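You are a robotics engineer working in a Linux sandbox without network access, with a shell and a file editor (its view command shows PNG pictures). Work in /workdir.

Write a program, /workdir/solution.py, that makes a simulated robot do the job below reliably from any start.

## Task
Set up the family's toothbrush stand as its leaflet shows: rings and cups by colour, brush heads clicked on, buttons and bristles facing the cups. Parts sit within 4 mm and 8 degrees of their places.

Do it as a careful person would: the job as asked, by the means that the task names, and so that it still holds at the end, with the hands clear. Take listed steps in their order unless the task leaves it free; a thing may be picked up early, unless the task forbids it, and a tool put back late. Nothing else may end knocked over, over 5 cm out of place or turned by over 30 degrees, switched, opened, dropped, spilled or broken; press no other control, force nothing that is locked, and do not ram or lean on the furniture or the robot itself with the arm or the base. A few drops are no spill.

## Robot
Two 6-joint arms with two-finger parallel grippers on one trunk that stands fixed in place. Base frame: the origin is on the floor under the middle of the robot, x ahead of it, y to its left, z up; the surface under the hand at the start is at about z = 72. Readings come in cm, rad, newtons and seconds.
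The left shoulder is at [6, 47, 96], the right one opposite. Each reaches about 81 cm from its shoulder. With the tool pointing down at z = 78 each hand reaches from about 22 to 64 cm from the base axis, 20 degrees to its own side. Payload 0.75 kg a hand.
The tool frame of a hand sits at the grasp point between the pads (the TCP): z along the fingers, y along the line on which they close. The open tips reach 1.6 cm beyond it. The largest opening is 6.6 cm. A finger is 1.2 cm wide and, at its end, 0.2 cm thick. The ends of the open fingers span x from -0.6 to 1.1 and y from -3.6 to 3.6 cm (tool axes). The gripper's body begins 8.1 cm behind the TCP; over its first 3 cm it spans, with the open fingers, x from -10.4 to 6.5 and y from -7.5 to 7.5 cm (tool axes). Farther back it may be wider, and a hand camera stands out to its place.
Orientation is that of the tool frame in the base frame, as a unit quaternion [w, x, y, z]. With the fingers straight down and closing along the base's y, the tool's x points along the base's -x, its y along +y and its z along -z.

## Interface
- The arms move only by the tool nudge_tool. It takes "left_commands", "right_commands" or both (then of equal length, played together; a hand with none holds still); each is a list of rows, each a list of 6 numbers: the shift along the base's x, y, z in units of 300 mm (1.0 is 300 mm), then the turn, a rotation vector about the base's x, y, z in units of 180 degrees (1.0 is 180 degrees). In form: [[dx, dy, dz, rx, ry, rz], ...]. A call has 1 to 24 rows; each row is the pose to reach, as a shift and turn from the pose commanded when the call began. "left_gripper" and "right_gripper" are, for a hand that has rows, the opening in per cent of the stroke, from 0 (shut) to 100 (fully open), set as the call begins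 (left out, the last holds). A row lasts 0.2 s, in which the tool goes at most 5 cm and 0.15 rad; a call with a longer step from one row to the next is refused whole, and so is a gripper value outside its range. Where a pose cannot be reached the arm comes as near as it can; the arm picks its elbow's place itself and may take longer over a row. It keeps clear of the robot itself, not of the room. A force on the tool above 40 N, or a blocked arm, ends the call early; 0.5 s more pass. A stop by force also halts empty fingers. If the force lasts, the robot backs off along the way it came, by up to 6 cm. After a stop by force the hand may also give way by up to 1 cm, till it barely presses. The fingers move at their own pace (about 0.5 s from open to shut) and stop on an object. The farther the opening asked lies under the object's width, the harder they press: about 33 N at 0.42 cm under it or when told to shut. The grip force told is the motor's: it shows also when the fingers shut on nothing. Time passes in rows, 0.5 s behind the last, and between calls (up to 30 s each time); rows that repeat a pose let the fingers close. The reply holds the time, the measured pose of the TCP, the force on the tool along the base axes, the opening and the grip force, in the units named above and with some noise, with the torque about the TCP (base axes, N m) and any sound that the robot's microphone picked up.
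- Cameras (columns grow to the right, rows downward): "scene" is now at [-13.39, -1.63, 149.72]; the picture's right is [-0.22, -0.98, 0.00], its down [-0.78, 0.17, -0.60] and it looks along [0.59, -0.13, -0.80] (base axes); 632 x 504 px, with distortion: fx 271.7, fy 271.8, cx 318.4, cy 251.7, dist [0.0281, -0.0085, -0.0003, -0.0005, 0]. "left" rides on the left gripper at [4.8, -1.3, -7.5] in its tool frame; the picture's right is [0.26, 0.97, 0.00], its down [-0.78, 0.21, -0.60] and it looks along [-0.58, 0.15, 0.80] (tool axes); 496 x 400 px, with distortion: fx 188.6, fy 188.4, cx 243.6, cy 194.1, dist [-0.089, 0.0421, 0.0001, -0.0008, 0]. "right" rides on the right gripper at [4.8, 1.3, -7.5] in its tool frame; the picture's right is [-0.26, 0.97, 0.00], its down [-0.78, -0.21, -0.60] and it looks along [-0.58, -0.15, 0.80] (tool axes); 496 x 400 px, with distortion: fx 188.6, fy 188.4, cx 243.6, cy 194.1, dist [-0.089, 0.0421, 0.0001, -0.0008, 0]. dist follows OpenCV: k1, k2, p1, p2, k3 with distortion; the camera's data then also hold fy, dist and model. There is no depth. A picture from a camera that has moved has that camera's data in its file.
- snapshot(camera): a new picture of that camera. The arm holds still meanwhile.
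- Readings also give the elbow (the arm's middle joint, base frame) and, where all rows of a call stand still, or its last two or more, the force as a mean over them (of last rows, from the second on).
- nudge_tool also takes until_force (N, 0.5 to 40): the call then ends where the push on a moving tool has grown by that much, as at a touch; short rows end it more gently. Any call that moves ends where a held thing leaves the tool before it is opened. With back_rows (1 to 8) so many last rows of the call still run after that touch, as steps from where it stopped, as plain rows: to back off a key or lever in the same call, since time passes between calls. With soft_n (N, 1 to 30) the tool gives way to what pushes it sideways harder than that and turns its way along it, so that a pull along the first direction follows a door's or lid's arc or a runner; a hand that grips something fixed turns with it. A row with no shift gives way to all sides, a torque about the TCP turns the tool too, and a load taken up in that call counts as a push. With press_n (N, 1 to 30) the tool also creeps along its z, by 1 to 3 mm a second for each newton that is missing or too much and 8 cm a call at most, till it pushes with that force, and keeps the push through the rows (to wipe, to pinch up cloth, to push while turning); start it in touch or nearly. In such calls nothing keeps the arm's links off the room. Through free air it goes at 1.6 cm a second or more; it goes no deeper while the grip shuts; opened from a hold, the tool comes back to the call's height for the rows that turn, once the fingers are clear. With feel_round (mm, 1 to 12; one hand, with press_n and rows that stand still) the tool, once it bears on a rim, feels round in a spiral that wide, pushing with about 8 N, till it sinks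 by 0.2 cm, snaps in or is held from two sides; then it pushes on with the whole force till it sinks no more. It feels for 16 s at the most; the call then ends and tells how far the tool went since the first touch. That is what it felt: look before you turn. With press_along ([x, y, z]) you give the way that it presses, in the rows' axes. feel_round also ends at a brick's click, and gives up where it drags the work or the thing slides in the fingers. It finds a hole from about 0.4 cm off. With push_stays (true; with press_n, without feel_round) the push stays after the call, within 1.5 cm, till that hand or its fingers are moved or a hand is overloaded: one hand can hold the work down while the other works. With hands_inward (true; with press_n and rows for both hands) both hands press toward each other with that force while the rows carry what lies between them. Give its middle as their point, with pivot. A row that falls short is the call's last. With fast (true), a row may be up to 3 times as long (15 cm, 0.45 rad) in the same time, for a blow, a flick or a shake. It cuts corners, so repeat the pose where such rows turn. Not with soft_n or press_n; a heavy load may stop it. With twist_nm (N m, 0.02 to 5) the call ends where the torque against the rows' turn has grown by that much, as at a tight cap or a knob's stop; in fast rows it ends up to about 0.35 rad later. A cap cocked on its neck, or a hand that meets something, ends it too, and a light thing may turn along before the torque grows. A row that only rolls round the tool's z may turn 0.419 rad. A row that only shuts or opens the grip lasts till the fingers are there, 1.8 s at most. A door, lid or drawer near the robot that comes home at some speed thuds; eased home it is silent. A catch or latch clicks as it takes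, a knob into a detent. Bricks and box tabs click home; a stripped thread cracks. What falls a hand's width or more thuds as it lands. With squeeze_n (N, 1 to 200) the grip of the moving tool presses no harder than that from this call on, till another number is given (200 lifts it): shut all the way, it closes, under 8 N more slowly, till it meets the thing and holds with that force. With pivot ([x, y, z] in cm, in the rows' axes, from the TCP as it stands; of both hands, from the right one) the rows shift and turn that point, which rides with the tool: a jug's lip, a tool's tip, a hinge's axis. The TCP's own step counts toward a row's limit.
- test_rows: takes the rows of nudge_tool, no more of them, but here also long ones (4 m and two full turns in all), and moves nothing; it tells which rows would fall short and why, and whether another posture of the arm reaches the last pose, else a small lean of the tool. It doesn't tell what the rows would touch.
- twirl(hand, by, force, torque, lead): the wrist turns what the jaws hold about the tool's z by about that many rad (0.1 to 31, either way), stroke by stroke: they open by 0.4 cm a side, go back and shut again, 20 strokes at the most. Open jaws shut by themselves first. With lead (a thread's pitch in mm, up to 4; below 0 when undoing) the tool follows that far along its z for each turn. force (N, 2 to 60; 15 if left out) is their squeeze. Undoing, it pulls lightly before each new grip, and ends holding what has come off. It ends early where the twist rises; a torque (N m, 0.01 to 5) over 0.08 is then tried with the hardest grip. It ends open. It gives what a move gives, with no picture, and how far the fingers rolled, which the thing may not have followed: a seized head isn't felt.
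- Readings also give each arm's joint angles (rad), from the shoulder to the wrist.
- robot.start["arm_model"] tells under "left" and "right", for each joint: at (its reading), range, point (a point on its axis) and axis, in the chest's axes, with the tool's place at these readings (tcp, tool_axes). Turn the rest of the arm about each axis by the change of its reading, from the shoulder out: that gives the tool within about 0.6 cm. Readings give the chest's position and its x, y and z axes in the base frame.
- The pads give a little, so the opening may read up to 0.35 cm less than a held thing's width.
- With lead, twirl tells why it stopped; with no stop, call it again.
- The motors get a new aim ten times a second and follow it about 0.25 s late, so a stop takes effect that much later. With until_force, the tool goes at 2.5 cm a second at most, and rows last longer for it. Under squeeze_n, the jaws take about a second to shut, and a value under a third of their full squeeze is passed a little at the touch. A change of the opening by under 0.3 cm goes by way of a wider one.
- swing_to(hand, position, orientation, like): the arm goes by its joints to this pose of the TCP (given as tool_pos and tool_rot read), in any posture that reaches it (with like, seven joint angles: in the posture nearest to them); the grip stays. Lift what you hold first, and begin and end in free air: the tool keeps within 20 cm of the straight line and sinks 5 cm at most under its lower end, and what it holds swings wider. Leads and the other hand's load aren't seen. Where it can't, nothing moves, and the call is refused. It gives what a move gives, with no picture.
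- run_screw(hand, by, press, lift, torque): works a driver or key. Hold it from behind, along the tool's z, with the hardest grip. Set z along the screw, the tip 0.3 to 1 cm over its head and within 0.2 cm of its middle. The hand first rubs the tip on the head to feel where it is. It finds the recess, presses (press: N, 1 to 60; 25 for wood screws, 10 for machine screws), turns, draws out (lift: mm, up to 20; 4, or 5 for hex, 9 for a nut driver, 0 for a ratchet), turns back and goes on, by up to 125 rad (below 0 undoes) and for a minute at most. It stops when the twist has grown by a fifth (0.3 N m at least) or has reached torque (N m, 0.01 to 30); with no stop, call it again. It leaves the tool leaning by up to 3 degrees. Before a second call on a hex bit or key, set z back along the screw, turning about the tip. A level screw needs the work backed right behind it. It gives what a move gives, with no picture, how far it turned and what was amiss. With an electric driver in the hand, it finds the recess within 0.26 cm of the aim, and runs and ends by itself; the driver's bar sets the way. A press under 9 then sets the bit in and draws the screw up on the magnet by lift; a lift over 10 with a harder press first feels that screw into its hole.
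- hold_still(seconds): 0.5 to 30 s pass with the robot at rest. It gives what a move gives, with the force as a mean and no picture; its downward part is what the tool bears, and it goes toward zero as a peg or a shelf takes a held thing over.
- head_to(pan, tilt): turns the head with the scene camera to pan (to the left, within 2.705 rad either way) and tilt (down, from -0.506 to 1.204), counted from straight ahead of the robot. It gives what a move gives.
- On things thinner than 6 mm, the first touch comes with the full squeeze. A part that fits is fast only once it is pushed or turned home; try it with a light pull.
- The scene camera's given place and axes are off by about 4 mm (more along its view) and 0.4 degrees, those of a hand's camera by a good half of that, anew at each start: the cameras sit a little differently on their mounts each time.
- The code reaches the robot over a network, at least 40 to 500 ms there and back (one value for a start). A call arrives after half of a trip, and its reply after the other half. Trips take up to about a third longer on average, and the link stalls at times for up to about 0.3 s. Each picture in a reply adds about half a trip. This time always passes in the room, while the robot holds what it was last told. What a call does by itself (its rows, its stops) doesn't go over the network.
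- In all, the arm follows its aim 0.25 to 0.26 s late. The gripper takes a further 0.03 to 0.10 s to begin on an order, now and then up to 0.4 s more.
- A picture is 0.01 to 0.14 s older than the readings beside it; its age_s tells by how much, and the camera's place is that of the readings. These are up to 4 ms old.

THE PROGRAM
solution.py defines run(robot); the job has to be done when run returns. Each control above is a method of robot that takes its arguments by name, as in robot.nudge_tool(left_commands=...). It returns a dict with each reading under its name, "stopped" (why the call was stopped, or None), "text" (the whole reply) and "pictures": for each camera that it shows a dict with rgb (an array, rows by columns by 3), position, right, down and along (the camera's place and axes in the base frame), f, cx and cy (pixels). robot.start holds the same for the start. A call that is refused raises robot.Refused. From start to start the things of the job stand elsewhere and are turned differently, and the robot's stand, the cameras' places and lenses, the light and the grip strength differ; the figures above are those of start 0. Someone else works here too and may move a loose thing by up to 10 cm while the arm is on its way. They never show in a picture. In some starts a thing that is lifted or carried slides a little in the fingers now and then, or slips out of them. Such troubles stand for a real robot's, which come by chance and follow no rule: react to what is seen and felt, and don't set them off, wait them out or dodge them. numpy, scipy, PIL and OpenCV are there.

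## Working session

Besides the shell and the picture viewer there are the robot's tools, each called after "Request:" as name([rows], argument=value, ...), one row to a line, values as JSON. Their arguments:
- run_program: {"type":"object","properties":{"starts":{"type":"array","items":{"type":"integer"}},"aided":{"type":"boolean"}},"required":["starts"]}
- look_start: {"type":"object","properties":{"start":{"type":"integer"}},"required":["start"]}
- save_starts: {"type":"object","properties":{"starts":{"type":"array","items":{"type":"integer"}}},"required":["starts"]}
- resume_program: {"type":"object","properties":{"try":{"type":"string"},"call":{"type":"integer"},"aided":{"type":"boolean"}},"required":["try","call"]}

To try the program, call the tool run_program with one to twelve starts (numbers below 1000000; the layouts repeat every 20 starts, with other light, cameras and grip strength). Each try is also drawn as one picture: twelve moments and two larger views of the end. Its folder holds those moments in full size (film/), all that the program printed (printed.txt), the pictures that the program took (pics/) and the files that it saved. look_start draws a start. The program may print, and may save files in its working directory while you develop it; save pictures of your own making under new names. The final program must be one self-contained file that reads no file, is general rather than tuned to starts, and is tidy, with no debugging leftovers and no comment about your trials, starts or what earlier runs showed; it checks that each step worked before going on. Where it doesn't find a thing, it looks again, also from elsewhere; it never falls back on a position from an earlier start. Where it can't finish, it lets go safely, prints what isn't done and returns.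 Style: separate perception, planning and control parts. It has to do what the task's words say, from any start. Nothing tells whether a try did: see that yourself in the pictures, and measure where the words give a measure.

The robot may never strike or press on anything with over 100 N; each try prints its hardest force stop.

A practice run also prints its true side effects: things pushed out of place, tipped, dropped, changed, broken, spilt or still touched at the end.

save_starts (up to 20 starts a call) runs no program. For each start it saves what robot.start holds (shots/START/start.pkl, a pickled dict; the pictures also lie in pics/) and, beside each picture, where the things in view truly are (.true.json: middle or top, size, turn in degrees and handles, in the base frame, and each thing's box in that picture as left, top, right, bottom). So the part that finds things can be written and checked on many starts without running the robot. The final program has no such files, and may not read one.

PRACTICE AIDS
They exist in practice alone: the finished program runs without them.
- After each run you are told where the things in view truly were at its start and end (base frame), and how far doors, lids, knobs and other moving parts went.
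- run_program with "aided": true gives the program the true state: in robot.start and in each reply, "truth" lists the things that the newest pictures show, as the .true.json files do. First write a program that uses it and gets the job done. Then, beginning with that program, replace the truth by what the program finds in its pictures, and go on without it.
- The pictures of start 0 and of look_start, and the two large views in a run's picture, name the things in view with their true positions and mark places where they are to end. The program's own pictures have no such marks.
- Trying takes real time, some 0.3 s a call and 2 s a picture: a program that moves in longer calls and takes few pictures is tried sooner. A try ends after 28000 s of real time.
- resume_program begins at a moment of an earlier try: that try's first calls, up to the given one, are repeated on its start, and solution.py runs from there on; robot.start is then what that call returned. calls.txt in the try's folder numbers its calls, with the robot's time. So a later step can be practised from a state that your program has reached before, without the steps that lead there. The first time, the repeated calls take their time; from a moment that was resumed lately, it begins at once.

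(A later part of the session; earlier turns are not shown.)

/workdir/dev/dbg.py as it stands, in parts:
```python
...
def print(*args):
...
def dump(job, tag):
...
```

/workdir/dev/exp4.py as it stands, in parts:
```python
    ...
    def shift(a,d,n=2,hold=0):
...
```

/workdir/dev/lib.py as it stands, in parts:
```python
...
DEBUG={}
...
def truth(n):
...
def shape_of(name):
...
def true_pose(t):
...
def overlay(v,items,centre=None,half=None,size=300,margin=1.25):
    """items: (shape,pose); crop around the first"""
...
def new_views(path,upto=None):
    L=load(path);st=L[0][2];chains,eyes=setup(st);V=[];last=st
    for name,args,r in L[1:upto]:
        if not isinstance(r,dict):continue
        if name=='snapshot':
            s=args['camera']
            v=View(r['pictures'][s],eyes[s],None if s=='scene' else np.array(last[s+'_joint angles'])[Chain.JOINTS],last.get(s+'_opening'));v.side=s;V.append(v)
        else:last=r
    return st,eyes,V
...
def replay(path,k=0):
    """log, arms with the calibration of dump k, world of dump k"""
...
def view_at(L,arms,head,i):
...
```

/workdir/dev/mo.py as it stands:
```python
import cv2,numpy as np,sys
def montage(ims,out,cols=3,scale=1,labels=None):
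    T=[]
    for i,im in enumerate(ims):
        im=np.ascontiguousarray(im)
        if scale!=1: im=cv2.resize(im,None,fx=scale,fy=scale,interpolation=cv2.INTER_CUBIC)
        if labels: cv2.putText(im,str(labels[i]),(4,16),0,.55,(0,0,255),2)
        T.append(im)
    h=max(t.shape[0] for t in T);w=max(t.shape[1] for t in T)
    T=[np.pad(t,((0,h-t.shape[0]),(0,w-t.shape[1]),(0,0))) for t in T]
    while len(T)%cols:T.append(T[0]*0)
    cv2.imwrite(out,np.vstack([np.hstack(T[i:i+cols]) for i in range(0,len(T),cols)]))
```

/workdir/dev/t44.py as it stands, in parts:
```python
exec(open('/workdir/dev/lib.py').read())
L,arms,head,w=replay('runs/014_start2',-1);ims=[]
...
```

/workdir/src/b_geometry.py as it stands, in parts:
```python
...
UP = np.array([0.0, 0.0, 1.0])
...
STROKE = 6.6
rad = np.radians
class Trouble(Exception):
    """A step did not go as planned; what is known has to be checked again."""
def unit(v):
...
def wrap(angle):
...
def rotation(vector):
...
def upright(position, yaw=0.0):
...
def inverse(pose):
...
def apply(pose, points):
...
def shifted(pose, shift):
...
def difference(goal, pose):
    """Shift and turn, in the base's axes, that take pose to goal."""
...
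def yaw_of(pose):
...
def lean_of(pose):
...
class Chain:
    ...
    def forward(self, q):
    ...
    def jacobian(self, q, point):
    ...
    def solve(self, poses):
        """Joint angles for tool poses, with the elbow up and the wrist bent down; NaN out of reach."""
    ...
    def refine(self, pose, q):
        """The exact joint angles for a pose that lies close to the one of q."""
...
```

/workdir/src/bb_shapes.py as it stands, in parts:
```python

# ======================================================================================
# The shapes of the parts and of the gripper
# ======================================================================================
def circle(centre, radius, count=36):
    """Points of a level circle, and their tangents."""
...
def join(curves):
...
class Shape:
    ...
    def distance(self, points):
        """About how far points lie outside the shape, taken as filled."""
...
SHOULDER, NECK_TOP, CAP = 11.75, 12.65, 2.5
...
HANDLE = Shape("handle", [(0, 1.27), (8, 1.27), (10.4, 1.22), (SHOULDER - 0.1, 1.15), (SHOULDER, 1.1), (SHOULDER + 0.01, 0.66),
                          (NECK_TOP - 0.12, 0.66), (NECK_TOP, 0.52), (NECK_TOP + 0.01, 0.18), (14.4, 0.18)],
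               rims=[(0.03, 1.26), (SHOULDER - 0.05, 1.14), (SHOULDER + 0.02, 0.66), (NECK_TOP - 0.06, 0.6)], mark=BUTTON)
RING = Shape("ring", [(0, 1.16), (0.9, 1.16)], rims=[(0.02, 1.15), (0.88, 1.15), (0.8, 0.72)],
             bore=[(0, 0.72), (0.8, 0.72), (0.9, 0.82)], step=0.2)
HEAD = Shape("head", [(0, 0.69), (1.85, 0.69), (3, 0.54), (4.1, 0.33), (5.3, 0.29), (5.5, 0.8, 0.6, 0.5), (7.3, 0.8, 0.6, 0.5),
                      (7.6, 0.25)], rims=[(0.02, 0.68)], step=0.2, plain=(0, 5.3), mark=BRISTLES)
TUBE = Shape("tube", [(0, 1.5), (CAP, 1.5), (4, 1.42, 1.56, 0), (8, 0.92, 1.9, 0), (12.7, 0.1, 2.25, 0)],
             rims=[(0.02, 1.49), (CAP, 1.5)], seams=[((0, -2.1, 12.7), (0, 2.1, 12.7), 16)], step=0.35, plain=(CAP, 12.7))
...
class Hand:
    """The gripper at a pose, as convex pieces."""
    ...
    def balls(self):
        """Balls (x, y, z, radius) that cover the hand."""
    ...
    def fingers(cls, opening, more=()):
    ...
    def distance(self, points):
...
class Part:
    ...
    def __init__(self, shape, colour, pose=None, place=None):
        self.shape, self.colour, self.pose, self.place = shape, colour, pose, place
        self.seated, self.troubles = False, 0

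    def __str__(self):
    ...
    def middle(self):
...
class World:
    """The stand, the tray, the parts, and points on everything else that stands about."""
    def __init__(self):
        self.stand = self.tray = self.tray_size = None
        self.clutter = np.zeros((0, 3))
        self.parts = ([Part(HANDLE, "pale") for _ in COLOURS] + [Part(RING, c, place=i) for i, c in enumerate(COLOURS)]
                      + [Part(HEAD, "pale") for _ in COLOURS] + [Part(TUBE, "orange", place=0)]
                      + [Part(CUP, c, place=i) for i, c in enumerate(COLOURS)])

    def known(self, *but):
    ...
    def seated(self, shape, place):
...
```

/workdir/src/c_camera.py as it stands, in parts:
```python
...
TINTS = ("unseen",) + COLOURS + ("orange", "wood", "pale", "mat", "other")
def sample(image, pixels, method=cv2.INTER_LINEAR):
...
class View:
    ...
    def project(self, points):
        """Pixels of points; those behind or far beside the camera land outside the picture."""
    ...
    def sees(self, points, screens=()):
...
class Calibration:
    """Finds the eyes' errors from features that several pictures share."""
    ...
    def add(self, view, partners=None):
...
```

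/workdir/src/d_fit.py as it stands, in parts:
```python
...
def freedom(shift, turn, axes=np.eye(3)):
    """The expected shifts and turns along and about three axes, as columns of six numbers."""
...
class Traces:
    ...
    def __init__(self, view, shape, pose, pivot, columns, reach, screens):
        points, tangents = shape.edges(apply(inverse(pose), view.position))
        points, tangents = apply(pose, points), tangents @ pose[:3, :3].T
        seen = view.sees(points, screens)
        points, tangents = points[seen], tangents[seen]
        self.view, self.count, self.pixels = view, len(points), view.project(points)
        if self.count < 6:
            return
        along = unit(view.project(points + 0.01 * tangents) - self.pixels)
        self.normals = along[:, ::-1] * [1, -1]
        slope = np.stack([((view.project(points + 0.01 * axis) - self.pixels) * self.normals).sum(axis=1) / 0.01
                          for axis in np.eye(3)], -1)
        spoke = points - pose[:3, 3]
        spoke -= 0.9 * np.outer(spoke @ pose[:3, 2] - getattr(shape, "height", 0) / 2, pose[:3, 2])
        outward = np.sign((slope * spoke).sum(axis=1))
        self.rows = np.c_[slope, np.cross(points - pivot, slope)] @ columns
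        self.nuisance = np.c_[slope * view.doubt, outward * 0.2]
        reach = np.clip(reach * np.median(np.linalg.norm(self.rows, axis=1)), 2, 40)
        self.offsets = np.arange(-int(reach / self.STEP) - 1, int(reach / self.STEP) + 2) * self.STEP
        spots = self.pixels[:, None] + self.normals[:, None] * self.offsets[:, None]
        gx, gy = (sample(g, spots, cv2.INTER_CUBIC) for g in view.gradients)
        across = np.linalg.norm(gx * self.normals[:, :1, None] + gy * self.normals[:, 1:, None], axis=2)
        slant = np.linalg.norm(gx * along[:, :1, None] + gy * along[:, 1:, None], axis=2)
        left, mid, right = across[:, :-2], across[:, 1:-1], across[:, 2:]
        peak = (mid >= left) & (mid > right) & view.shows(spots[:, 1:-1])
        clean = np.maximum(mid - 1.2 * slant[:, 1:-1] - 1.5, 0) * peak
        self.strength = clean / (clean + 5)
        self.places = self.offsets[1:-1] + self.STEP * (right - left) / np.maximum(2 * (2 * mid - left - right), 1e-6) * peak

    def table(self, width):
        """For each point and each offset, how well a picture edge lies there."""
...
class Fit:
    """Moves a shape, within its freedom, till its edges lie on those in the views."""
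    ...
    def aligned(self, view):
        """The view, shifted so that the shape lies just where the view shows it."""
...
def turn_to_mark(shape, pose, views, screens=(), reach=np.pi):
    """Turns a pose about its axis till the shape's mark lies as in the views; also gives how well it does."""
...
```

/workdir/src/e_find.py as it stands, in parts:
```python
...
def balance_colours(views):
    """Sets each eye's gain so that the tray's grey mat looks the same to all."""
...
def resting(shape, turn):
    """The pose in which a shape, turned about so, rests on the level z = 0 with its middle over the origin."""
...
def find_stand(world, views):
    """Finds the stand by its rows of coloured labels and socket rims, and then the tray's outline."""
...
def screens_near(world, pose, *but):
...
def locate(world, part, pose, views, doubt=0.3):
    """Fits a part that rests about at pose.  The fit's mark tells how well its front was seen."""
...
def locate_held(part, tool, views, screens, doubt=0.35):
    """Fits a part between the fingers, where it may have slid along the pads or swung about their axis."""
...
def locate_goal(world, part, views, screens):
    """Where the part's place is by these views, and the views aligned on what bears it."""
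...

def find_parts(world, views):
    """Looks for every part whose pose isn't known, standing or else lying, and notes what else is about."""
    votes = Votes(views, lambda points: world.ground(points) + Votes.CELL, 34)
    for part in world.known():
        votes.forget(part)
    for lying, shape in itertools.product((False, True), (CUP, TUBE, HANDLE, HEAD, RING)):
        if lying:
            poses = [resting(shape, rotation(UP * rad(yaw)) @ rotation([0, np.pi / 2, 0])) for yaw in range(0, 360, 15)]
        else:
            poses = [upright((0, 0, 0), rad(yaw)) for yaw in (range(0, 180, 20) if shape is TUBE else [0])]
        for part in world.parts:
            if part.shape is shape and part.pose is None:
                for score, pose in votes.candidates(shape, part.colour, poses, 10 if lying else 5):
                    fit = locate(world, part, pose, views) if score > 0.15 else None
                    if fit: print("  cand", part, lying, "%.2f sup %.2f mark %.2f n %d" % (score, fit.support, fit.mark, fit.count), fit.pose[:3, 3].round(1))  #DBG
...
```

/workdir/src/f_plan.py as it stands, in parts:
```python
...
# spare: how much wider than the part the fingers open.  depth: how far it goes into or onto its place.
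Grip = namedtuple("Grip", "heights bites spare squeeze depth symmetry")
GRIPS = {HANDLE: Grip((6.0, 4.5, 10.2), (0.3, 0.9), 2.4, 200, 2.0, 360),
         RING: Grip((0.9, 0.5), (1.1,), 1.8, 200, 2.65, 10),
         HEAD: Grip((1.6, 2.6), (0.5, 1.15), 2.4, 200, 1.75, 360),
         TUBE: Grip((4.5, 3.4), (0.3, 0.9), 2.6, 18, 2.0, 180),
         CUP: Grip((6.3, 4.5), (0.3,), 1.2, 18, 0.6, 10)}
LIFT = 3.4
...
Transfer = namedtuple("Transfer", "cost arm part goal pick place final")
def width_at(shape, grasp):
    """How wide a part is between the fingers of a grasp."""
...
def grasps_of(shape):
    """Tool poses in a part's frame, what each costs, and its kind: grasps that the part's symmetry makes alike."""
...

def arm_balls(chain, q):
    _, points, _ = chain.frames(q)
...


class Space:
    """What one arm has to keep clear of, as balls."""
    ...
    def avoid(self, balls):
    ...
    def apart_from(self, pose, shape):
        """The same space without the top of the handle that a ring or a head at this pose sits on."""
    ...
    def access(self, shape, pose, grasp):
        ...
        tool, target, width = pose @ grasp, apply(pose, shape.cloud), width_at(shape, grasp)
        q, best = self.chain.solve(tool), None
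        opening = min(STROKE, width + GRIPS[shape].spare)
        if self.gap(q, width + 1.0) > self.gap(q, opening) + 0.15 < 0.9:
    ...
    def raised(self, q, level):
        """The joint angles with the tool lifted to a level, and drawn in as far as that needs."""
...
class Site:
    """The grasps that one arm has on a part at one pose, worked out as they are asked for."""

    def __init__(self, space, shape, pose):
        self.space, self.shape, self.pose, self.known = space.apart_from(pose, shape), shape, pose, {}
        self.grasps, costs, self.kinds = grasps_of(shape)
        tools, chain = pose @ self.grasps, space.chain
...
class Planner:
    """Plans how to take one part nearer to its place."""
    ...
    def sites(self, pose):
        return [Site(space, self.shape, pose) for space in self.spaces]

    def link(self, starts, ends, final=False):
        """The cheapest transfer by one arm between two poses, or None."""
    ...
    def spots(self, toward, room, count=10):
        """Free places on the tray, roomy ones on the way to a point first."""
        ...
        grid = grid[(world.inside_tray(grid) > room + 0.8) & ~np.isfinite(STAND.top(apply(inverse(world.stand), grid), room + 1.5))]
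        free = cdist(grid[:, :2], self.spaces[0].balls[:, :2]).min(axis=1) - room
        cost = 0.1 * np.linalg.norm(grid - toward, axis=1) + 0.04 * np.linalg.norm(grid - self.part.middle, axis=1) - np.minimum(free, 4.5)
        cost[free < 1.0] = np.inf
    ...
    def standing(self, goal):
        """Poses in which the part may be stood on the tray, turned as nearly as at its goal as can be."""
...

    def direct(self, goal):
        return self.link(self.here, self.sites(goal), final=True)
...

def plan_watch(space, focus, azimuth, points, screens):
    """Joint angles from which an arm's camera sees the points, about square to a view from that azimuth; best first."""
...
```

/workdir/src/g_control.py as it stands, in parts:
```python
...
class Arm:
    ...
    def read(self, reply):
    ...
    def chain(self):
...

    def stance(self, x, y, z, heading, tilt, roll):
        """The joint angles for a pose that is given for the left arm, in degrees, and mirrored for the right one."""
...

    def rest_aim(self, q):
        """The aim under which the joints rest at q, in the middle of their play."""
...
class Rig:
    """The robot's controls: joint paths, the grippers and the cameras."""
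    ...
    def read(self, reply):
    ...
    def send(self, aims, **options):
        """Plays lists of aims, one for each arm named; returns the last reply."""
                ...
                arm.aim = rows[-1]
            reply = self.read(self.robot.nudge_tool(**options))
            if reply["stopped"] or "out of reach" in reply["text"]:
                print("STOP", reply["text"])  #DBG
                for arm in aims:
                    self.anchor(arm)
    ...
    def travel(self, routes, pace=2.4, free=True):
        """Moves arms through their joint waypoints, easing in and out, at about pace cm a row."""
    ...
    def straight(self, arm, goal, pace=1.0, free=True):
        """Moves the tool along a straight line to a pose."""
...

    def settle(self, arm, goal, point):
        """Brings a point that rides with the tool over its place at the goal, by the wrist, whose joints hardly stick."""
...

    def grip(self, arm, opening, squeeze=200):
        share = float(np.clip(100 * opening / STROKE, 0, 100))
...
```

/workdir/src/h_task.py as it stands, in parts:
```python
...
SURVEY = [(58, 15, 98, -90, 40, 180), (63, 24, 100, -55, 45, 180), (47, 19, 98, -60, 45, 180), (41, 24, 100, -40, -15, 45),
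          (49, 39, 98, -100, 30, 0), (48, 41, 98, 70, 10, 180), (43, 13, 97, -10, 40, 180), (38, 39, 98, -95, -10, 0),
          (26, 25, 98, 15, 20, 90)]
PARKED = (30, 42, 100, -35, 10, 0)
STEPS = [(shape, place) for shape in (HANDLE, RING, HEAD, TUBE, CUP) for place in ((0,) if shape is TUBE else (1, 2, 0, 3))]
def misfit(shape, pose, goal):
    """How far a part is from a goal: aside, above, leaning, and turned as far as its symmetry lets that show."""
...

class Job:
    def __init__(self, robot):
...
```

View /tmp/m.png

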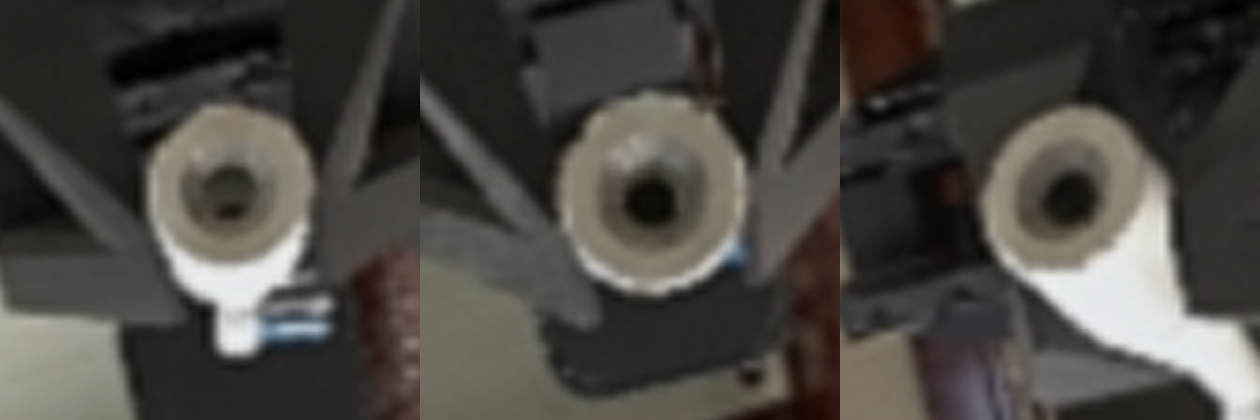

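```bash
cd /workdir
cat > dev/t45.py <<'EOF'
exec(open('/workdir/dev/lib.py').read())
out=[]
for r in sys.argv[1:]:
    L,arms,head,w=replay(r);T0=truth(int(r.split('start')[1]))
    off=np.median([p.middle-np.array(t['centre']) for t in T0 if 'handle' in t['name'] for p in w.known() if p.shape is HANDLE and np.linalg.norm(p.middle-t['centre'])<2],axis=0)
    for i,(n,a,rep) in enumerate(L):
        if n!='snapshot' or a['camera']=='scene':continue
        v=view_at(L,arms,head,i);v.doubt=.03
        for t in rep['truth']['things'] if isinstance(rep['truth'],dict) else rep['truth']:
            sh=shape_of(t['name'])
            if not sh.mark or 'stand' in t['name']:continue
            pose=shifted(true_pose(t),off)
            if sh is HEAD:
                c=[p for p in w.known() if p.shape is HEAD and np.linalg.norm(p.middle-t['centre'])<1.2]
                if not c:continue
                pose=upright(c[0].pose[:3,3],yaw_of(pose))
            d=v.position-apply(pose,sh.mark.middle)
            if np.linalg.norm(d)>36:continue
            scr=[w]+[p for p in w.known() if np.linalg.norm((p.middle-apply(pose,sh.middle))[:2])>2]
            f=Fit(sh,pose,[v],freedom(.15,(.006,.006,0)),screens=scr)
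            if f.support<.4 or f.count<25:continue
            p2,m=turn_to_mark(sh,f.pose,[f.aligned(v)],scr,.5)
            az=np.degrees(wrap(np.arctan2(d[1],d[0])-yaw_of(pose)));el=np.degrees(np.arcsin(d[2]/np.linalg.norm(d)))
            va=f.aligned(v);va.__dict__.pop('gradients',None)
            if m>0:out.append((sh.kind,az,el,np.linalg.norm(d),m,np.degrees(wrap(yaw_of(p2)-yaw_of(pose))),f.pose,va.position,va.pose,r,i))
pickle.dump(out,open('/tmp/marks.pkl','wb'))
for k in ('handle','head'):
    print(k);print(' | '.join('%4.0f %2.0f %2.0f %.2f %+.0f'%o[1:6] for o in sorted((o for o in out if o[0]==k and o[4]>.4),key=lambda o:o[1])))
EOF
export OMP_NUM_THREADS=1 OPENBLAS_NUM_THREADS=1; time python3 dev/t45.py runs/012_start*
```

```text
handle
 -80 12 30 0.48 -40 |  -69 24 21 0.52 -4 |  -69 24 21 0.48 -4 |  -66 46 29 0.40 +1 |  -65 47 29 0.46 +1 |  -64 56 31 0.49 +3 |  -61 54 31 0.49 +5 |  -60 53 31 0.66 +1 |  -54  0 16 0.83 -2 |  -54  0 16 0.67 -2 |  -47 52 27 0.85 +1 |  -47 69 30 0.69 -0 |  -45 67 30 0.72 +0 |  -45 64 27 0.80 -2 |  -44 67 29 0.77 -1 |  -43 57 33 0.86 +5 |  -43 57 32 0.90 +4 |  -42 66 32 0.80 -0 |  -42 58 32 0.84 +3 |  -27 52 35 0.88 -1 |  -12 49 33 0.95 +0 |  -10 43 35 0.81 -2 |   -7 42 14 0.71 -0 |   -6 47 34 0.94 +2 |   -6 41 15 0.77 +1 |   -6 48 34 0.87 +3 |   -5 41 15 0.72 +1 |   -4 42 15 0.68 -0 |   -3 43 15 0.91 -2 |   -3 43 15 0.74 -2 |   -2 -1  9 0.50 -22 |   -2 55 29 0.80 -1 |   -2 -3  9 0.62 -0 |   -2 34 10 0.77 +0 |   -1 -3  9 0.61 -4 |   -1 36 10 0.70 -2 |   -1 36 10 0.72 +0 |   -1 36 10 0.73 -1 |   -1 13 13 0.68 +2 |   -0 35 11 0.69 -1 |   -0 34 11 0.68 -1 |   -0 34 11 0.70 -1 |    0 55 30 0.82 -1 |    0 -1  9 0.55 -22 |    4 11 13 0.70 -2 |    4 12 13 0.76 -5 |    4 54 31 0.83 -1 |    8 46 35 0.80 -2 |   14 68 30 0.96 -1 |   14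 67 29 0.93 +1 |   16 55 30 0.81 +0 |   17 68 29 0.81 -4 |   18 37 35 0.61 +1 |   19 55 31 0.83 -1 |   21 56 29 0.80 -0 |   23 51 32 0.81 -1 |   24 52 32 0.78 +0 |   24 53 32 0.78 -2 |   28 44 30 0.76 -2 |   28 43 31 0.81 -1 |   28 44 31 0.84 -0 |   31 59 32 0.88 +1 |   39 49 32 0.86 -1 |   40 46 33 0.89 -2 |   43 11 17 0.79 +3 |   43 10 17 0.61 +4 |   46 65 28 0.78 -1 |   47 47 33 0.85 -1 |   50  9 14 0.74 +5 |   51 10 14 0.76 +2 |   64 74 27 0.58 -3 |   65 57 31 0.67 -1 |   65 71 27 0.45 -6 |   65 57 28 0.67 +1 |   66 47 34 0.64 +3 |   66 57 30 0.65 -1 |   67 12 24 0.51 +3 |   71 13 24 0.50 +1 |   72 13 24 0.65 -1
head
-172 50 35 0.71 -11 | -150 56 33 0.91 -1 | -130 72 28 0.91 -7 | -129 65 28 0.93 -7 | -128 68 28 0.89 -1 | -126 66 30 0.80 -7 | -125 83 27 0.76 -10 | -123 54 31 0.94 -2 | -103 77 26 0.89 -2 | -102 58 34 0.60 -10 |  -99 63 31 0.94 +4 |  -96 79 28 0.88 -5 |  -94 80 27 0.83 -3 |  -84 65 28 0.93 -4 |  -70 62 33 0.84 -0 |  -68 60 33 0.89 +2 |  -48 68 31 0.81 -5 |  -15 47 35 0.44 +6 |    1 45 36 0.45 -1 |    9 50 32 0.84 -4 |   27 54 31 0.88 +2 |   52 67 30 0.85 +3 |   55 63 29 0.77 +8 |   64 53 33 0.81 +3 |   92 84 27 0.72 +9 |   97 47 36 0.89 +5 |  140 14 29 0.76 -6 |  140 14 29 0.74 -6 |  142 15 30 0.79 -4 |  142 15 30 0.82 -4 |  171 54 34 0.52 -6
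real	0m27.629s
user	0m27.353s
sys	0m0.229s
```

```bash
cd /workdir; cat > dev/t44.py <<'EOF'
exec(open('/workdir/dev/lib.py').read())
L,arms,head,w=replay('runs/014_start2',0);ims=[]
S=[i for i,l in enumerate(L) if l[0]=='snapshot'][-5:];print(S)
p=max((p for p in w.known() if p.shape is HEAD),key=lambda p:p.middle[1])
v=view_at(L,arms,head,S[0]);ims.append(cv2.resize(v.rgb[::-1,::-1,::-1],None,fx=1.05,fy=1.05));ims.append(overlay(v,[],v.project(apply(p.pose,(0,0,6.3))),30,420)[::-1,::-1])
v=view_at(L,arms,head,S[1]);ims.append(cv2.resize(v.rgb[::-1,::-1,::-1],None,fx=1.05,fy=1.05));ims.append(overlay(v,[],v.project(apply(p.pose,(0,0,9.7))),50,420)[::-1,::-1])
cv2.imwrite('/tmp/m.png',np.vstack([np.hstack(ims[:2]),np.hstack(ims[2:])]))
EOF
export OMP_NUM_THREADS=1 OPENBLAS_NUM_THREADS=1; python3 dev/t44.py
```

```text
[45, 54, 61, 64, 67]
```

View /tmp/m.png

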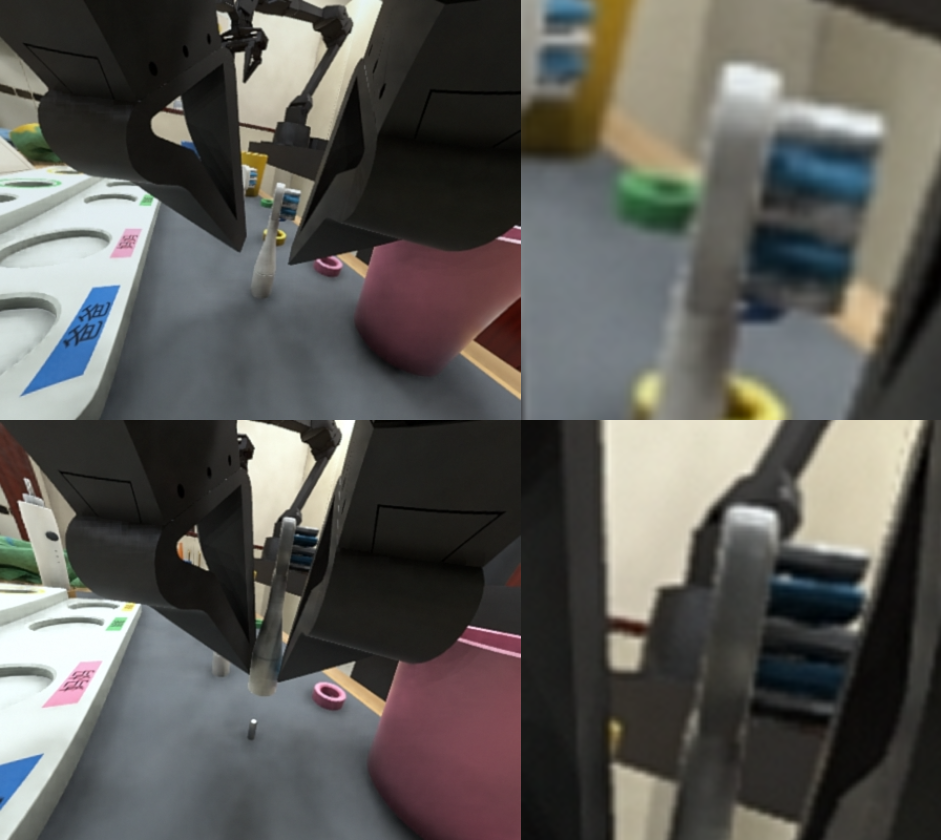

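```bash
cd /workdir
python3 - <<'EOF'
def sub(p,old,new):
    s=open(p).read();assert s.count(old)==1,(p,old,s.count(old));open(p,'w').write(s.replace(old,new))
def cut(p,a,b,new):
    s=open(p).read();i=s.index(a);j=s.index(b,i) if b else len(s);open(p,'w').write(s[:i]+new+s[j:])

# ---- control
p='src/g_control.py'
cut(p,"    def settle(self","    def grip(self",'''    def shift(self, arm, shifts):
        """Shifts the aim without turning it, which the arm follows more finely than a turn."""
        start = arm.model.forward(arm.aim)
        self.send({arm: [arm.model.refine(shifted(start, shift), arm.aim) for shift in shifts]})

    def glide(self, arm, point, target):
        """Brings a point that rides with the tool down to a target, on a slant on which no joint has to turn back."""
        way = arm.slant(target)
        for left in (0.75, 0.5, 0.25, 0):
            miss = target - way * left - apply(arm.tool, point)
            self.shift(arm, [miss / 2, miss] + [miss + way * 0.1, miss + way * 0.1 - UP * 0.6] * (left == 0))
            print("   glide", left, ((apply(arm.tool, point) - target + way * left) * 10).round(1), arm.force)  #DBG

    def wiggle(self, arm):
        """Rubs what is held round in a growing spiral, so that it finds the hole on whose rim it rests."""
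        angles = np.arange(1, 23) * np.pi / 3.5
        self.shift(arm, [np.array([np.cos(a), np.sin(a), 0]) * (0.2 + 0.025 * a) for a in angles] + [np.zeros(3)])

    def press(self, arm, point, forces):
        """Pushes straight down at a point that rides with the tool, ever harder till it clicks, and eases off again."""
        give = -arm.chain.jacobian(arm.joints, apply(arm.tool, point))[2] / arm.STIFFNESS
        rest, clicked = arm.rest_aim(arm.joints) + np.sign(give) * arm.PLAY, False
        before, start = apply(arm.tool, point), arm.joints  #DBG
        for force in forces:
            if not clicked:
                reply = self.send({arm: list(np.linspace(arm.aim, rest + give * force, 4)[1:])})
                clicked = "click" in reply["text"]
                print("   press", force, ((apply(arm.tool, point) - before) * 10).round(1), arm.force, ((arm.joints - start) * 1000).round(0), {k: v for k, v in reply.items() if "sound" in k or "hear" in k}, clicked)  #DBG
        self.send({arm: list(np.linspace(arm.aim, arm.rest_aim(arm.joints), 6)[1:])})
        return clicked

''')
sub(p,'''    def rest_aim(self, q):''','''    def slant(self, point):
        """A way down to a point on which each of the three big joints keeps turning."""
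        outward = unit((point - self.chain.shoulder) * [1, 1, 0])
        return 0.4 * outward + 0.3 * self.hand * np.cross(outward, UP) - UP

    def rest_aim(self, q):''')
sub(p,'''            reply = self.read(self.robot.nudge_tool(**options))
''','''            reply = self.read(self.robot.nudge_tool(**options))
            if "click" in reply["text"] or "thud" in reply["text"]: print("   SOUND", reply["text"][:160].replace("\\n", " "))  #DBG
''')
sub(p,'''print("STOP", reply["text"])''','''print("STOP", reply["stopped"], reply["text"][:200].replace("\\n", " "))''')

# ---- shapes
p='src/bb_shapes.py'
sub(p,'''# ======================================================================================
# What is known of the table''','''class Balls:
    """Something bulky, such as an arm, as balls (x, y, z, radius)."""

    def __init__(self, balls):
        self.centres, self.radii = balls[:, :3], balls[:, 3]

    def hides(self, points, eye):
        way, offsets = points - eye, self.centres - eye
        share = np.clip(way @ offsets.T / (way ** 2).sum(axis=1)[:, None], 0, 1)
        return (np.linalg.norm(share[..., None] * way[:, None] - offsets, axis=-1) < self.radii).any(axis=1)


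# ======================================================================================
# What is known of the table''')
sub(p,"        self.seated, self.troubles = False, 0\n","        self.seated, self.tries = False, 0\n")
sub(p,"        self.clutter = np.zeros((0, 3))\n","        self.clutter = self.pins = np.zeros((0, 3))\n")

# ---- finding
p='src/e_find.py'
sub(p,"def find_parts(world, views):",'''def presence(world, part, view):
    """The share of a part's outline that a view shows in the part's tint; None if the view can't tell."""
    shape = part.shape
    cloud = shape.cloud[(shape.cloud[:, 2] >= shape.plain[0]) & (shape.cloud[:, 2] <= min(shape.plain[1], SHOULDER))]
    points = apply(part.pose, cloud[::max(1, len(cloud) // 60)])
    seen = view.sees(points, [world] + world.known(part))
    if seen.mean() < 0.6 or np.linalg.norm(view.position - part.middle) > view.focal * shape.radius / 1.8:
        return None
    tinted = cv2.dilate((view.tints == TINTS.index(part.colour)).astype(np.uint8), np.ones((3, 3)))
    return sample(tinted, view.project(points[seen]), cv2.INTER_NEAREST).mean()


def gone(world, views):
    """The loose parts that these views should show and don't."""
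    shares = {part: [share for view in views if (share := presence(world, part, view)) is not None]
              for part in world.known() if not part.seated}
    print("   presence", " ".join("%s%s:%s" % (p.shape.kind[:2], p.colour[0].upper() * (p.colour != "pale"), "/".join("%.0f" % (x * 10) for x in s)) for p, s in shares.items() if s and min(s) < 0.6))  #DBG
    return [part for part, seen in shares.items() if seen and max(seen) < 0.25]


def review(world, views):
    """Finds each loose part anew where it was, or else forgets it."""
    for part in world.known():
        if not part.seated:
            fit = locate(world, part, part.pose, views)
            part.pose = fit.pose if fit.support + 0.2 * fit.mark > 0.42 else None


def find_parts(world, views):''')

# ---- planning
p='src/f_plan.py'
sub(p,'''Grip = namedtuple("Grip", "heights bites spare squeeze depth symmetry")
GRIPS = {HANDLE: Grip((6.0, 4.5, 10.2), (0.3, 0.9), 2.4, 200, 2.0, 360),''','''Grip = namedtuple("Grip", "heights bites spare squeeze depth symmetry")
GRIPS = {HANDLE: Grip((6.0, 4.5, 10.2), (0.3, 0.9), 2.4, 200, 1.7, 360),''')
sub(p,"2.6, 18, 2.0, 180)","2.6, 18, 1.7, 180)")
sub(p,'''def arm_balls(chain, q):''','''def grasps_like(shape, grasp):
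    """One grasp and those that the part's symmetry makes alike, in the same form."""
    poses = np.array([upright((0, 0, 0), rad(yaw)) @ grasp for yaw in range(0, 360, GRIPS[shape].symmetry)])
    return poses, np.zeros(len(poses)), np.arange(len(poses))[None]


def arm_balls(chain, q):''')
sub(p,'''        q, best = self.chain.solve(tool), None
''','''        if Hand(tool, width).distance(target).min() < -0.22:
            return None
        q, best = self.chain.solve(tool), None
''')
sub(p,'''    def __init__(self, space, shape, pose):
        self.space, self.shape, self.pose, self.known = space.apart_from(pose, shape), shape, pose, {}
        self.grasps, costs, self.kinds = grasps_of(shape)''','''    def __init__(self, space, shape, pose, grasps):
        self.space, self.shape, self.pose, self.known = space.apart_from(pose, shape), shape, pose, {}
        self.grasps, costs, self.kinds = grasps''')
sub(p,'''        return [Site(space, self.shape, pose) for space in self.spaces]
''','''        return [Site(space, self.shape, pose, grasps_of(self.shape)) for space in self.spaces]
''')
sub(p,'''        free = cdist(grid[:, :2], self.spaces[0].balls[:, :2]).min(axis=1) - room
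''','''        free = cdist(grid[:, :2], np.vstack([self.spaces[0].balls[:, :3], world.pins])[:, :2]).min(axis=1) - room
''')
cut(p,"    def direct(self, goal):","def plan_watch",'''    def lying(self, goal):
        """Poses in which the part may be laid on the tray, as it lies now but turned about the vertical."""
        for spot in self.spots(goal[:3, 3], self.shape.extent, 4):
            for yaw in (45, -45, 90, -90, 135, -135, 180, 0):
                yield shifted(resting(self.shape, rotation(UP * rad(yaw)) @ self.part.pose[:3, :3]), spot)

    def direct(self, goal):
        return self.link(self.here, self.sites(goal), final=True)

    def staged(self, goal):
        """A transfer to a pose on the tray from which the goal is easier to reach."""
        there, best, fallback, found = self.sites(goal), None, None, 0
        for pose in self.standing(goal):
            sites = self.sites(pose)
            first = self.link(self.here, sites)
            second = first and self.link(sites, there)
            fallback = fallback or first
            if second:
                found += 1
                best = min(best or first._replace(cost=np.inf), first._replace(cost=first.cost + second.cost), key=lambda t: t.cost)
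                if found == 3:
                    break
        return best or fallback and fallback._replace(cost=fallback.cost + 30)

    def relaid(self, goal):
        """A transfer that lays a lying part so that it can be stood up next."""
        for pose in self.lying(goal):
            sites = self.sites(pose)
            first = self.link(self.here, sites)
            if first and any(self.link(sites, self.sites(up)) for up in itertools.islice(self.standing(goal), 3)):
                return first._replace(cost=first.cost + 40)
        return None

    def best(self, goal):
        plan = self.direct(goal)
        if not plan or plan.cost > 9:
            plan = min(filter(None, (plan, self.staged(goal))), key=lambda p: p.cost, default=None)
        return plan or (self.relaid(goal) if lean_of(self.part.pose) > 1 else None)

    def onward(self, goal, final):
        """Where the first arm can put the part as it now holds it: at the goal, or else anywhere on the tray."""
        space = self.spaces[0]
        grasps = grasps_like(self.shape, inverse(space.arm.in_hand))
        for pose in itertools.chain([goal] * final, self.standing(goal), self.lying(goal) if self.shape is not RING else ()):
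            place = Site(space, self.shape, pose, grasps).best(0)
            if place:
                return Transfer(place.cost, space.arm, self.part, pose, None, place, pose is goal)
        return None


''')

# ---- task
p='src/h_task.py'
cut(p,"class Job:",None,'''def in_place(shape, pose, goal, turn=rad(4.5)):
    aside, above, lean, turned = misfit(shape, pose, goal)
    return aside < 0.32 and abs(above) < 0.3 and lean < rad(12 if shape is RING else 5) and abs(turned) < turn


class Job:
    def __init__(self, robot):
        self.rig, self.world = Rig(robot), World()
        self.arms, self.unsure = self.rig.arms, False
        self.mishaps = (Trouble, robot.Refused)

    # ---- looking

    def look(self, arm=None):
        view = self.rig.look(arm)
        view.screens = [screen for other in self.arms if other is not arm for screen in other.screens(near=bool(arm))]
        if arm and arm.part:
            arm.part.pose = arm.tool @ arm.in_hand
        return view

    def survey(self, lift=0.0):
        views = [self.look(arm) for arm in self.arms]
        for x, y, z, *turn in SURVEY:
            self.rig.travel({arm: [arm.stance(x, y, z + lift, *turn)] for arm in self.arms})
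            views += [self.look(arm) for arm in self.arms]
        self.rig.travel({arm: [arm.stance(*PARKED)] for arm in self.arms})
        return views + [self.look(arm) for arm in self.arms] + [self.look()]

    def get_bearings(self):
        views = self.survey()
        calibration = Calibration([arm.eye for arm in self.arms] + [self.rig.head])
        for view in views:
            calibration.add(view)
        calibration.solve()
        for view in views:
            view.screens = []
        balance_colours(views)
        find_stand(self.world, views)
        find_parts(self.world, views)
        self.world.pins = np.array([p.pose[:3, 3] for p in self.world.known() if p.shape is HEAD]).reshape(-1, 3)
        dump(self, "survey")  #DBG

    def search(self):
        """Looks over the whole table again."""
        for arm in self.arms:
            self.park(arm)
            self.rig.grip(arm, STROKE)
        views = self.survey(2.0)
        review(self.world, views)
        find_parts(self.world, views)
        self.unsure = False
        dump(self, "search")  #DBG
        return views

    def glance(self, views):
        """Makes sure that no loose part has left its spot."""
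        for part in gone(self.world, views):
            self.unsure = True
            raise Trouble(f"the {part} isn't seen where it was")

    # ---- moving

    def go(self, arm, goal):
        """Takes an arm to joint angles round all that is in the way."""
        space = Space(self.world, arm, self.rig.other(arm))
        route = space.route(goal, arm.opening, arm.part and (arm.part.shape, arm.in_hand))
        if route is None:
            raise Trouble(f"no way was found for the {arm.side} arm")
        for corner in route:
            self.rig.travel({arm: [corner]}, pace=1.8 if arm.part else 2.4)

    def over(self, arm, q):
        """The joint angles q, lifted above all that may stand loose on the table."""
        return Space(self.world, arm).raised(q, self.world.stand[2, 3] + 15)

    def park(self, arm):
        if np.abs(arm.joints - arm.stance(*PARKED)).max() > 0.08:
            self.go(arm, arm.stance(*PARKED))

    def reach(self, arm, tool):
        q = arm.chain.solve(tool)
        if not np.isfinite(q).all():
            raise Trouble("the place is out of reach with this grasp")
        return q

    def watch(self, arm, part, goal):
        """Brings the other arm's camera to where it sees, from the side, how the held part meets its place."""
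        other = self.rig.other(arm)
        focus = goal[:3, 3] + UP * GRIPS[part.shape].depth
        space = Space(self.world, other, arm)
        space.avoid(np.c_[part.cloud, np.zeros(len(part.cloud))][::8])
        space.avoid(Hand(goal @ inverse(arm.in_hand), STROKE).balls())
        toward = apply(arm.tool, arm.eye.seat[:3, 3]) - focus
        points = np.vstack([circle(focus + UP * z, part.shape.radius, 8)[0] for z in (0.1, 1.2)])
        screens = [Hand(arm.tool, arm.opening)] + self.world.known(part, self.bearer(part))
        if other.opening < STROKE - 0.3:
            self.rig.grip(other, STROKE)
        for q in plan_watch(space, focus, np.arctan2(toward[1], toward[0]), points, screens)[:3]:
            route = space.route(q, STROKE)
            if route:
                for corner in route:
                    self.rig.travel({other: [corner]})
                return [arm, other]
        return [arm]

    def bearer(self, part):
        return self.world.seated(HANDLE, part.place) if part.shape in (RING, HEAD) else None

    # ---- picking

    def pick(self, plan):
        arm, part, access, world = plan.arm, plan.part, plan.pick, self.world
        self.park(self.rig.other(arm))
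        ready = self.reach(arm, shifted(part.pose @ access.grasp, access.away))
        self.go(arm, self.over(arm, ready))
        self.rig.grip(arm, access.opening)
        self.glance([self.look(arm), self.look()])
        self.go(arm, ready)
        fit = locate(world, part, part.pose, [self.look(arm)], 0.25)
        aside, _, lean, turned = misfit(part.shape, fit.pose, part.pose)
        print("   seen %.2f mark %.2f n %d" % (fit.support, fit.mark, fit.count), (fit.pose - part.pose)[:3, 3].round(2), "lean %.1f turn %.1f" % (np.degrees(lean), np.degrees(turned)))  #DBG
        if fit.support < 0.35 or aside > 0.8 or lean > 0.25 or abs(turned) > 0.3:
            self.unsure = True
            raise Trouble(f"the {part} isn't where it was")
        part.pose = fit.pose @ upright((0, 0, 0), -turned * (part.shape is not TUBE))
        tool = shifted(part.pose @ access.grasp, -UP * 0.15 * (part.shape is RING))
        self.rig.straight(arm, shifted(tool, access.away * 0.25))
        self.rig.straight(arm, tool, 0.5, free=False)
        if np.linalg.norm(difference(tool, arm.tool)[:3]) > 0.2:
            self.rig.straight(arm, tool, 0.5, free=False)
        in_hand = inverse(arm.tool) @ part.pose
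        in_hand[1, 3] = inverse(access.grasp)[1, 3]
        print("   at grasp", (difference(tool, arm.tool)[:3] * 10).round(1))  #DBG
        self.rig.grip(arm, 0, GRIPS[part.shape].squeeze)
        width = width_at(part.shape, access.grasp)
        print("   gripped", arm.opening, round(width, 2), (difference(tool, arm.tool)[:3] * 10).round(1))  #DBG
        if not -0.6 < arm.opening - width < 0.35:
            self.unsure = True
            self.release(arm, access)
            raise Trouble(f"the {part} wasn't gripped")
        arm.part, arm.in_hand = part, in_hand
        self.rig.straight(arm, shifted(arm.tool, UP * LIFT), 0.6)
        self.check_hold(arm, [self.look(arm)])

    def check_hold(self, arm, views):
        """Makes sure that the part is still in the hand, and finds how it lies there."""
        part = arm.part
        if arm.opening < 0.25:
            raise Trouble(f"the {part} slipped out of the fingers")
        screens = screens_near(self.world, part.pose, part)
        fit = locate_held(part, arm.tool, views, screens)
        if fit.support < 0.42:
            fit = max(fit, locate_held(part, arm.tool, views, screens, 1.0), key=lambda f: f.support - 0.05 * (f is not fit))
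        change = difference(inverse(arm.tool) @ fit.pose, arm.in_hand)
        print("   held %.2f n %d spread %.2f" % (fit.support, fit.count, fit.spread), change[:3].round(2), np.degrees(change[3:]).round(1), arm.opening)  #DBG
        if fit.support > 0.33:
            part.pose, arm.in_hand = fit.pose, inverse(arm.tool) @ fit.pose
        if part.shape.mark: print("   mark", [(round(np.degrees(misfit(part.shape, p, part.pose)[3]), 1), round(m, 2)) for p, m in (turn_to_mark(part.shape, part.pose, [fit.aligned(v)], screens, 0.5) for v in views)])  #DBG
        return fit.support > 0.33

    # ---- placing

    def tool_for(self, arm, goal, near):
        """The tool pose that has the held part at the goal, turned as near to the tool pose near as symmetry allows."""
        shape = arm.part.shape
        now = near @ arm.in_hand
        yaw = yaw_of(inverse(goal) @ now) - misfit(shape, now, goal)[3]
        return goal @ upright((0, 0, 0), yaw) @ inverse(arm.in_hand)

    def set_down(self, plan):
        """Puts the held part on the tray."""
        arm, part, rig = plan.arm, plan.part, self.rig
        self.go(arm, self.reach(arm, shifted(self.tool_for(arm, plan.goal, plan.goal @ plan.place.grasp), UP * 2.5)))
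        self.check_hold(arm, [self.look(arm)])
        tool = self.tool_for(arm, plan.goal, arm.tool)
        rig.straight(arm, shifted(tool, UP * 0.5), 0.5)
        rig.straight(arm, shifted(tool, -UP * 0.25), 0.3, free=False)
        self.release(arm, plan.place)
        fit = locate(self.world, part, plan.goal, [self.look(arm)])
        print("   staged %.2f" % fit.support, (fit.pose - plan.goal)[:3, 3].round(2))  #DBG
        part.pose, self.unsure = fit.pose, self.unsure or fit.support < 0.38

    def align(self, arm, goal, watchers, hover):
        """Holds the part straight over its place, as the cameras see both; gives that place."""
        part = arm.part
        for _ in range(4):
            views = [self.look(watcher) for watcher in watchers]
            for view in views[1:]:
                view.doubt = 0.25
            goal, views = locate_goal(self.world, part, views, screens_near(self.world, goal))
            seen = self.check_hold(arm, views)
            aside, above, lean, turned = misfit(part.shape, part.pose, shifted(goal, hover))
            print("   hover aside %.2f above %.2f lean %.1f turn %.1f" % (aside, above, np.degrees(lean), np.degrees(turned)), DEBUG["t"], len(DEBUG["recorder"].log))  #DBG
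            if seen and aside < 0.3 and abs(above) < 0.4 and lean < 0.035 and abs(turned) < 0.035:
                return goal
            self.rig.straight(arm, shifted(self.tool_for(arm, goal, arm.tool), hover), 0.5)
        if not seen:
            raise Trouble(f"the {part} isn't seen in the hand")
        return goal

    def insert(self, arm, goal):
        """Lowers the held part into or onto its place; tells whether it got there."""
        part, rig = arm.part, self.rig
        depth, foot, tool = GRIPS[part.shape].depth, arm.in_hand[:3, 3], self.tool_for(arm, goal, arm.tool)

        def left():
            return part.pose[2, 3] - goal[2, 3]

        if part.shape is RING:
            depth = NECK_TOP - SHOULDER
            rig.straight(arm, shifted(tool, UP * (depth + 0.4)), 0.4)
            rig.straight(arm, shifted(tool, UP * (depth - 0.7)), 0.3, free=False)
        else:
            rig.glide(arm, foot, goal[:3, 3] + UP * (depth + 0.05))
        entered = depth - 0.33
        if left() > entered:
            rig.shift(arm, [-UP * 0.2, -UP * 0.4])
            print("   again", ((part.pose - goal)[:3, 3] * 10).round(1), arm.force)  #DBG
        if left() > entered and not self.bearer(part):
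            rig.wiggle(arm)
            print("   wiggled", ((part.pose - goal)[:3, 3] * 10).round(1), arm.force)  #DBG
        if left() > entered:
            return False
        rig.straight(arm, shifted(arm.tool, -UP * (left() + 0.35)), 0.3, free=False)
        print("   down", ((part.pose - goal)[:3, 3] * 10).round(1), arm.force, DEBUG["t"], len(DEBUG["recorder"].log))  #DBG
        if part.shape is HEAD:
            rig.press(arm, foot, (4, 8, 12, 16, 20, 25))
        return left() < 0.45

    def place(self, plan):
        arm, part, goal, rig = plan.arm, plan.part, plan.goal, self.rig
        hover = UP * GRIPS[part.shape].depth - (-0.7 * UP if part.shape is RING else 1.2 * arm.slant(goal[:3, 3]))
        tool = self.tool_for(arm, goal, goal @ plan.place.grasp)
        self.go(arm, self.reach(arm, shifted(tool, hover + UP * 1.2)))
        rig.straight(arm, shifted(tool, hover), 0.5)
        watchers = self.watch(arm, part, goal)
        for _ in range(4):
            goal = self.align(arm, goal, watchers, hover)
            if self.insert(arm, goal):
                break
            rig.straight(arm, shifted(arm.tool, UP * (goal[2, 3] + hover[2] - part.pose[2, 3])), 0.5, free=False)
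            rig.straight(arm, shifted(self.tool_for(arm, goal, arm.tool), hover), 0.5)
        else:
            raise Trouble(f"the {part} doesn't go into its place")
        self.release(arm, plan.place)
        self.check_seat(part, [self.look(watcher) for watcher in watchers])

    def release(self, arm, access):
        arm.part = None
        self.rig.grip(arm, access.opening)
        self.rig.straight(arm, shifted(arm.tool, access.away))

    def check_seat(self, part, views):
        for view in views:
            view.doubt = 0.2
        screens = screens_near(self.world, part.pose)
        goal, views = locate_goal(self.world, part, views, screens)
        screens.remove(part)
        columns = freedom(0.2, (0.02, 0.02, 0.1 * (part.shape is TUBE)) if part.shape is not RING else (0.1, 0.1, 0))
        fit = Fit(part.shape, upright(goal[:3, 3], yaw_of(part.pose)), views, columns, screens=screens)
        pose, mark = turn_to_mark(part.shape, fit.pose, [fit.aligned(v) for v in views], screens, 0.6) if part.shape.mark else (fit.pose, 1)
        pose = pose if mark > 0.55 else fit.pose
        aside, above, lean, turned = misfit(part.shape, pose, goal)
        print("   seat %.2f mark %.2f aside %.2f above %.2f lean %.1f turn %.1f" % (fit.support, mark, aside, above, np.degrees(lean), np.degrees(turned)), DEBUG["t"], len(DEBUG["recorder"].log))  #DBG
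        part.pose = shifted(pose, (self.world.goal(part.shape, part.place) - goal)[:3, 3])
        part.tries += 1
        if fit.support < 0.3:
            self.unsure = True
            raise Trouble(f"the {part} isn't seen in its place")
        part.seated = in_place(part.shape, pose, goal, rad(9))
        if not part.seated:
            raise Trouble(f"the {part} doesn't sit right")

    # ---- the whole job

    def part_for(self, shape, place):
        """The part for a place; of like parts, those further left go to the places further left."""
        parts = [p for p in self.world.parts if p.shape is shape]
        if not any(p.place == place for p in parts):
            free = sorted((p for p in self.world.known() if p in parts and p.place is None), key=lambda p: -p.middle[1])
            if not free:
                return None
            rank = sum(all(p.place != i for p in parts) for i in range(place))
            free[min(rank, len(free) - 1)].place = place
        return next(p for p in parts if p.place == place)

    def advance(self, shape, place):
        """Takes the part for one place a move nearer to it."""
        world = self.world
        arm = next((arm for arm in self.arms if arm.part), None)
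        if arm:
            self.park(self.rig.other(arm))
            self.check_hold(arm, [self.look(arm)])
            plan = Planner(world, [arm], arm.part).onward(world.goal(shape, place), True)
        else:
            if self.unsure or len(world.known()) < len(world.parts):
                self.search()
            part = self.part_for(shape, place)
            if not part or part.pose is None:
                raise Trouble(f"a {shape.kind} wasn't found")
            plan = Planner(world, self.arms, part).best(world.goal(shape, place))
        if not plan:
            raise Trouble(f"no grasp was found for a {shape.kind}")
        print(plan.part, place, plan.arm.side, "final" if plan.final else "staged", "%.1f" % plan.cost, plan.pick and angles(plan.part.pose @ plan.pick.grasp), angles(plan.goal @ plan.place.grasp), DEBUG["t"], len(DEBUG["recorder"].log))  #DBG
        if plan.pick:
            self.pick(plan)
        (self.place if plan.final else self.set_down)(plan)
        dump(self, "step")  #DBG

    def recover(self):
        """After a mishap: notes a part that is no longer in the fingers."""
        for arm in self.arms:
            if arm.part:
                self.rig.grip(arm, 0, GRIPS[arm.part.shape].squeeze)
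                if arm.opening < 0.25:
                    arm.part.pose = None
                    arm.part = None

    def do(self):
        self.get_bearings()
        for shape, place in STEPS:
            for _ in range(5):
                if self.world.seated(shape, place) or shape in (RING, HEAD) and not self.world.seated(HANDLE, place):
                    break
                try:
                    self.advance(shape, place)
                except self.mishaps as mishap:
                    print(f"Trying again: {mishap}.")
                    print("   at", DEBUG["t"], len(DEBUG["recorder"].log))  #DBG
                    self.recover()
            if any(arm.part for arm in self.arms): return  #DBG
        for arm in self.arms:
            self.park(arm)


def run(robot):
    Job(robot).do()
''')
sub('src/g_control.py','''    def stance(self''','''    def screens(self, near):
        """What of this arm hides things from a camera; from afar its rough bulk will do."""
        hand = Hand(self.tool, self.opening)
        return [Balls(arm_balls(self.chain, self.joints)), hand if near else Balls(hand.balls())]

    def stance(self''')
EOF
cat > dev/t46.py <<'EOF'
exec(open('/workdir/dev/lib.py').read())
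L,arms,head,w=replay('runs/012_start2');w2=copy.copy(w)
for dx in (0,5):
  for lift in (0,2):
    a=arms['left'];Q=[a.stance(*PARKED)]+[a.stance(x,y,z+lift,*t) for x,y,z,*t in SURVEY]+[a.stance(*PARKED)]
    print(lift,[round(min(Hand(a.chain.forward(q),6.6).corners[:,2].min() for q in np.linspace(p,r,20)),1) for p,r in zip(Q,Q[1:])],np.isfinite(Q).all())
  break
EOF
export OMP_NUM_THREADS=1 OPENBLAS_NUM_THREADS=1; python3 dev/t46.py; python3 dev/t42.py | grep -v "^  "; python3 build.py dev
```

```text
0 [np.float64(96.4), np.float64(96.4), np.float64(95.6), np.float64(94.4), np.float64(95.7), np.float64(95.1), np.float64(95.1), np.float64(95.0), np.float64(95.3), np.float64(95.3)] True
2 [np.float64(98.3), np.float64(98.4), np.float64(97.6), np.float64(96.3), np.float64(97.7), np.float64(97.1), np.float64(97.0), np.float64(96.9), np.float64(97.3), np.float64(97.3)] True
2026 linesTraceback (most recent call last):
  File "/workdir/dev/t42.py", line 7, in <module>
    p=j.plan(shape,place);goal=a.chain.solve(shifted(p.part.pose@p.pick.grasp,p.pick.away))
      ^^^^^^
AttributeError: 'Job' object has no attribute 'plan'. Did you mean: 'place'?
```

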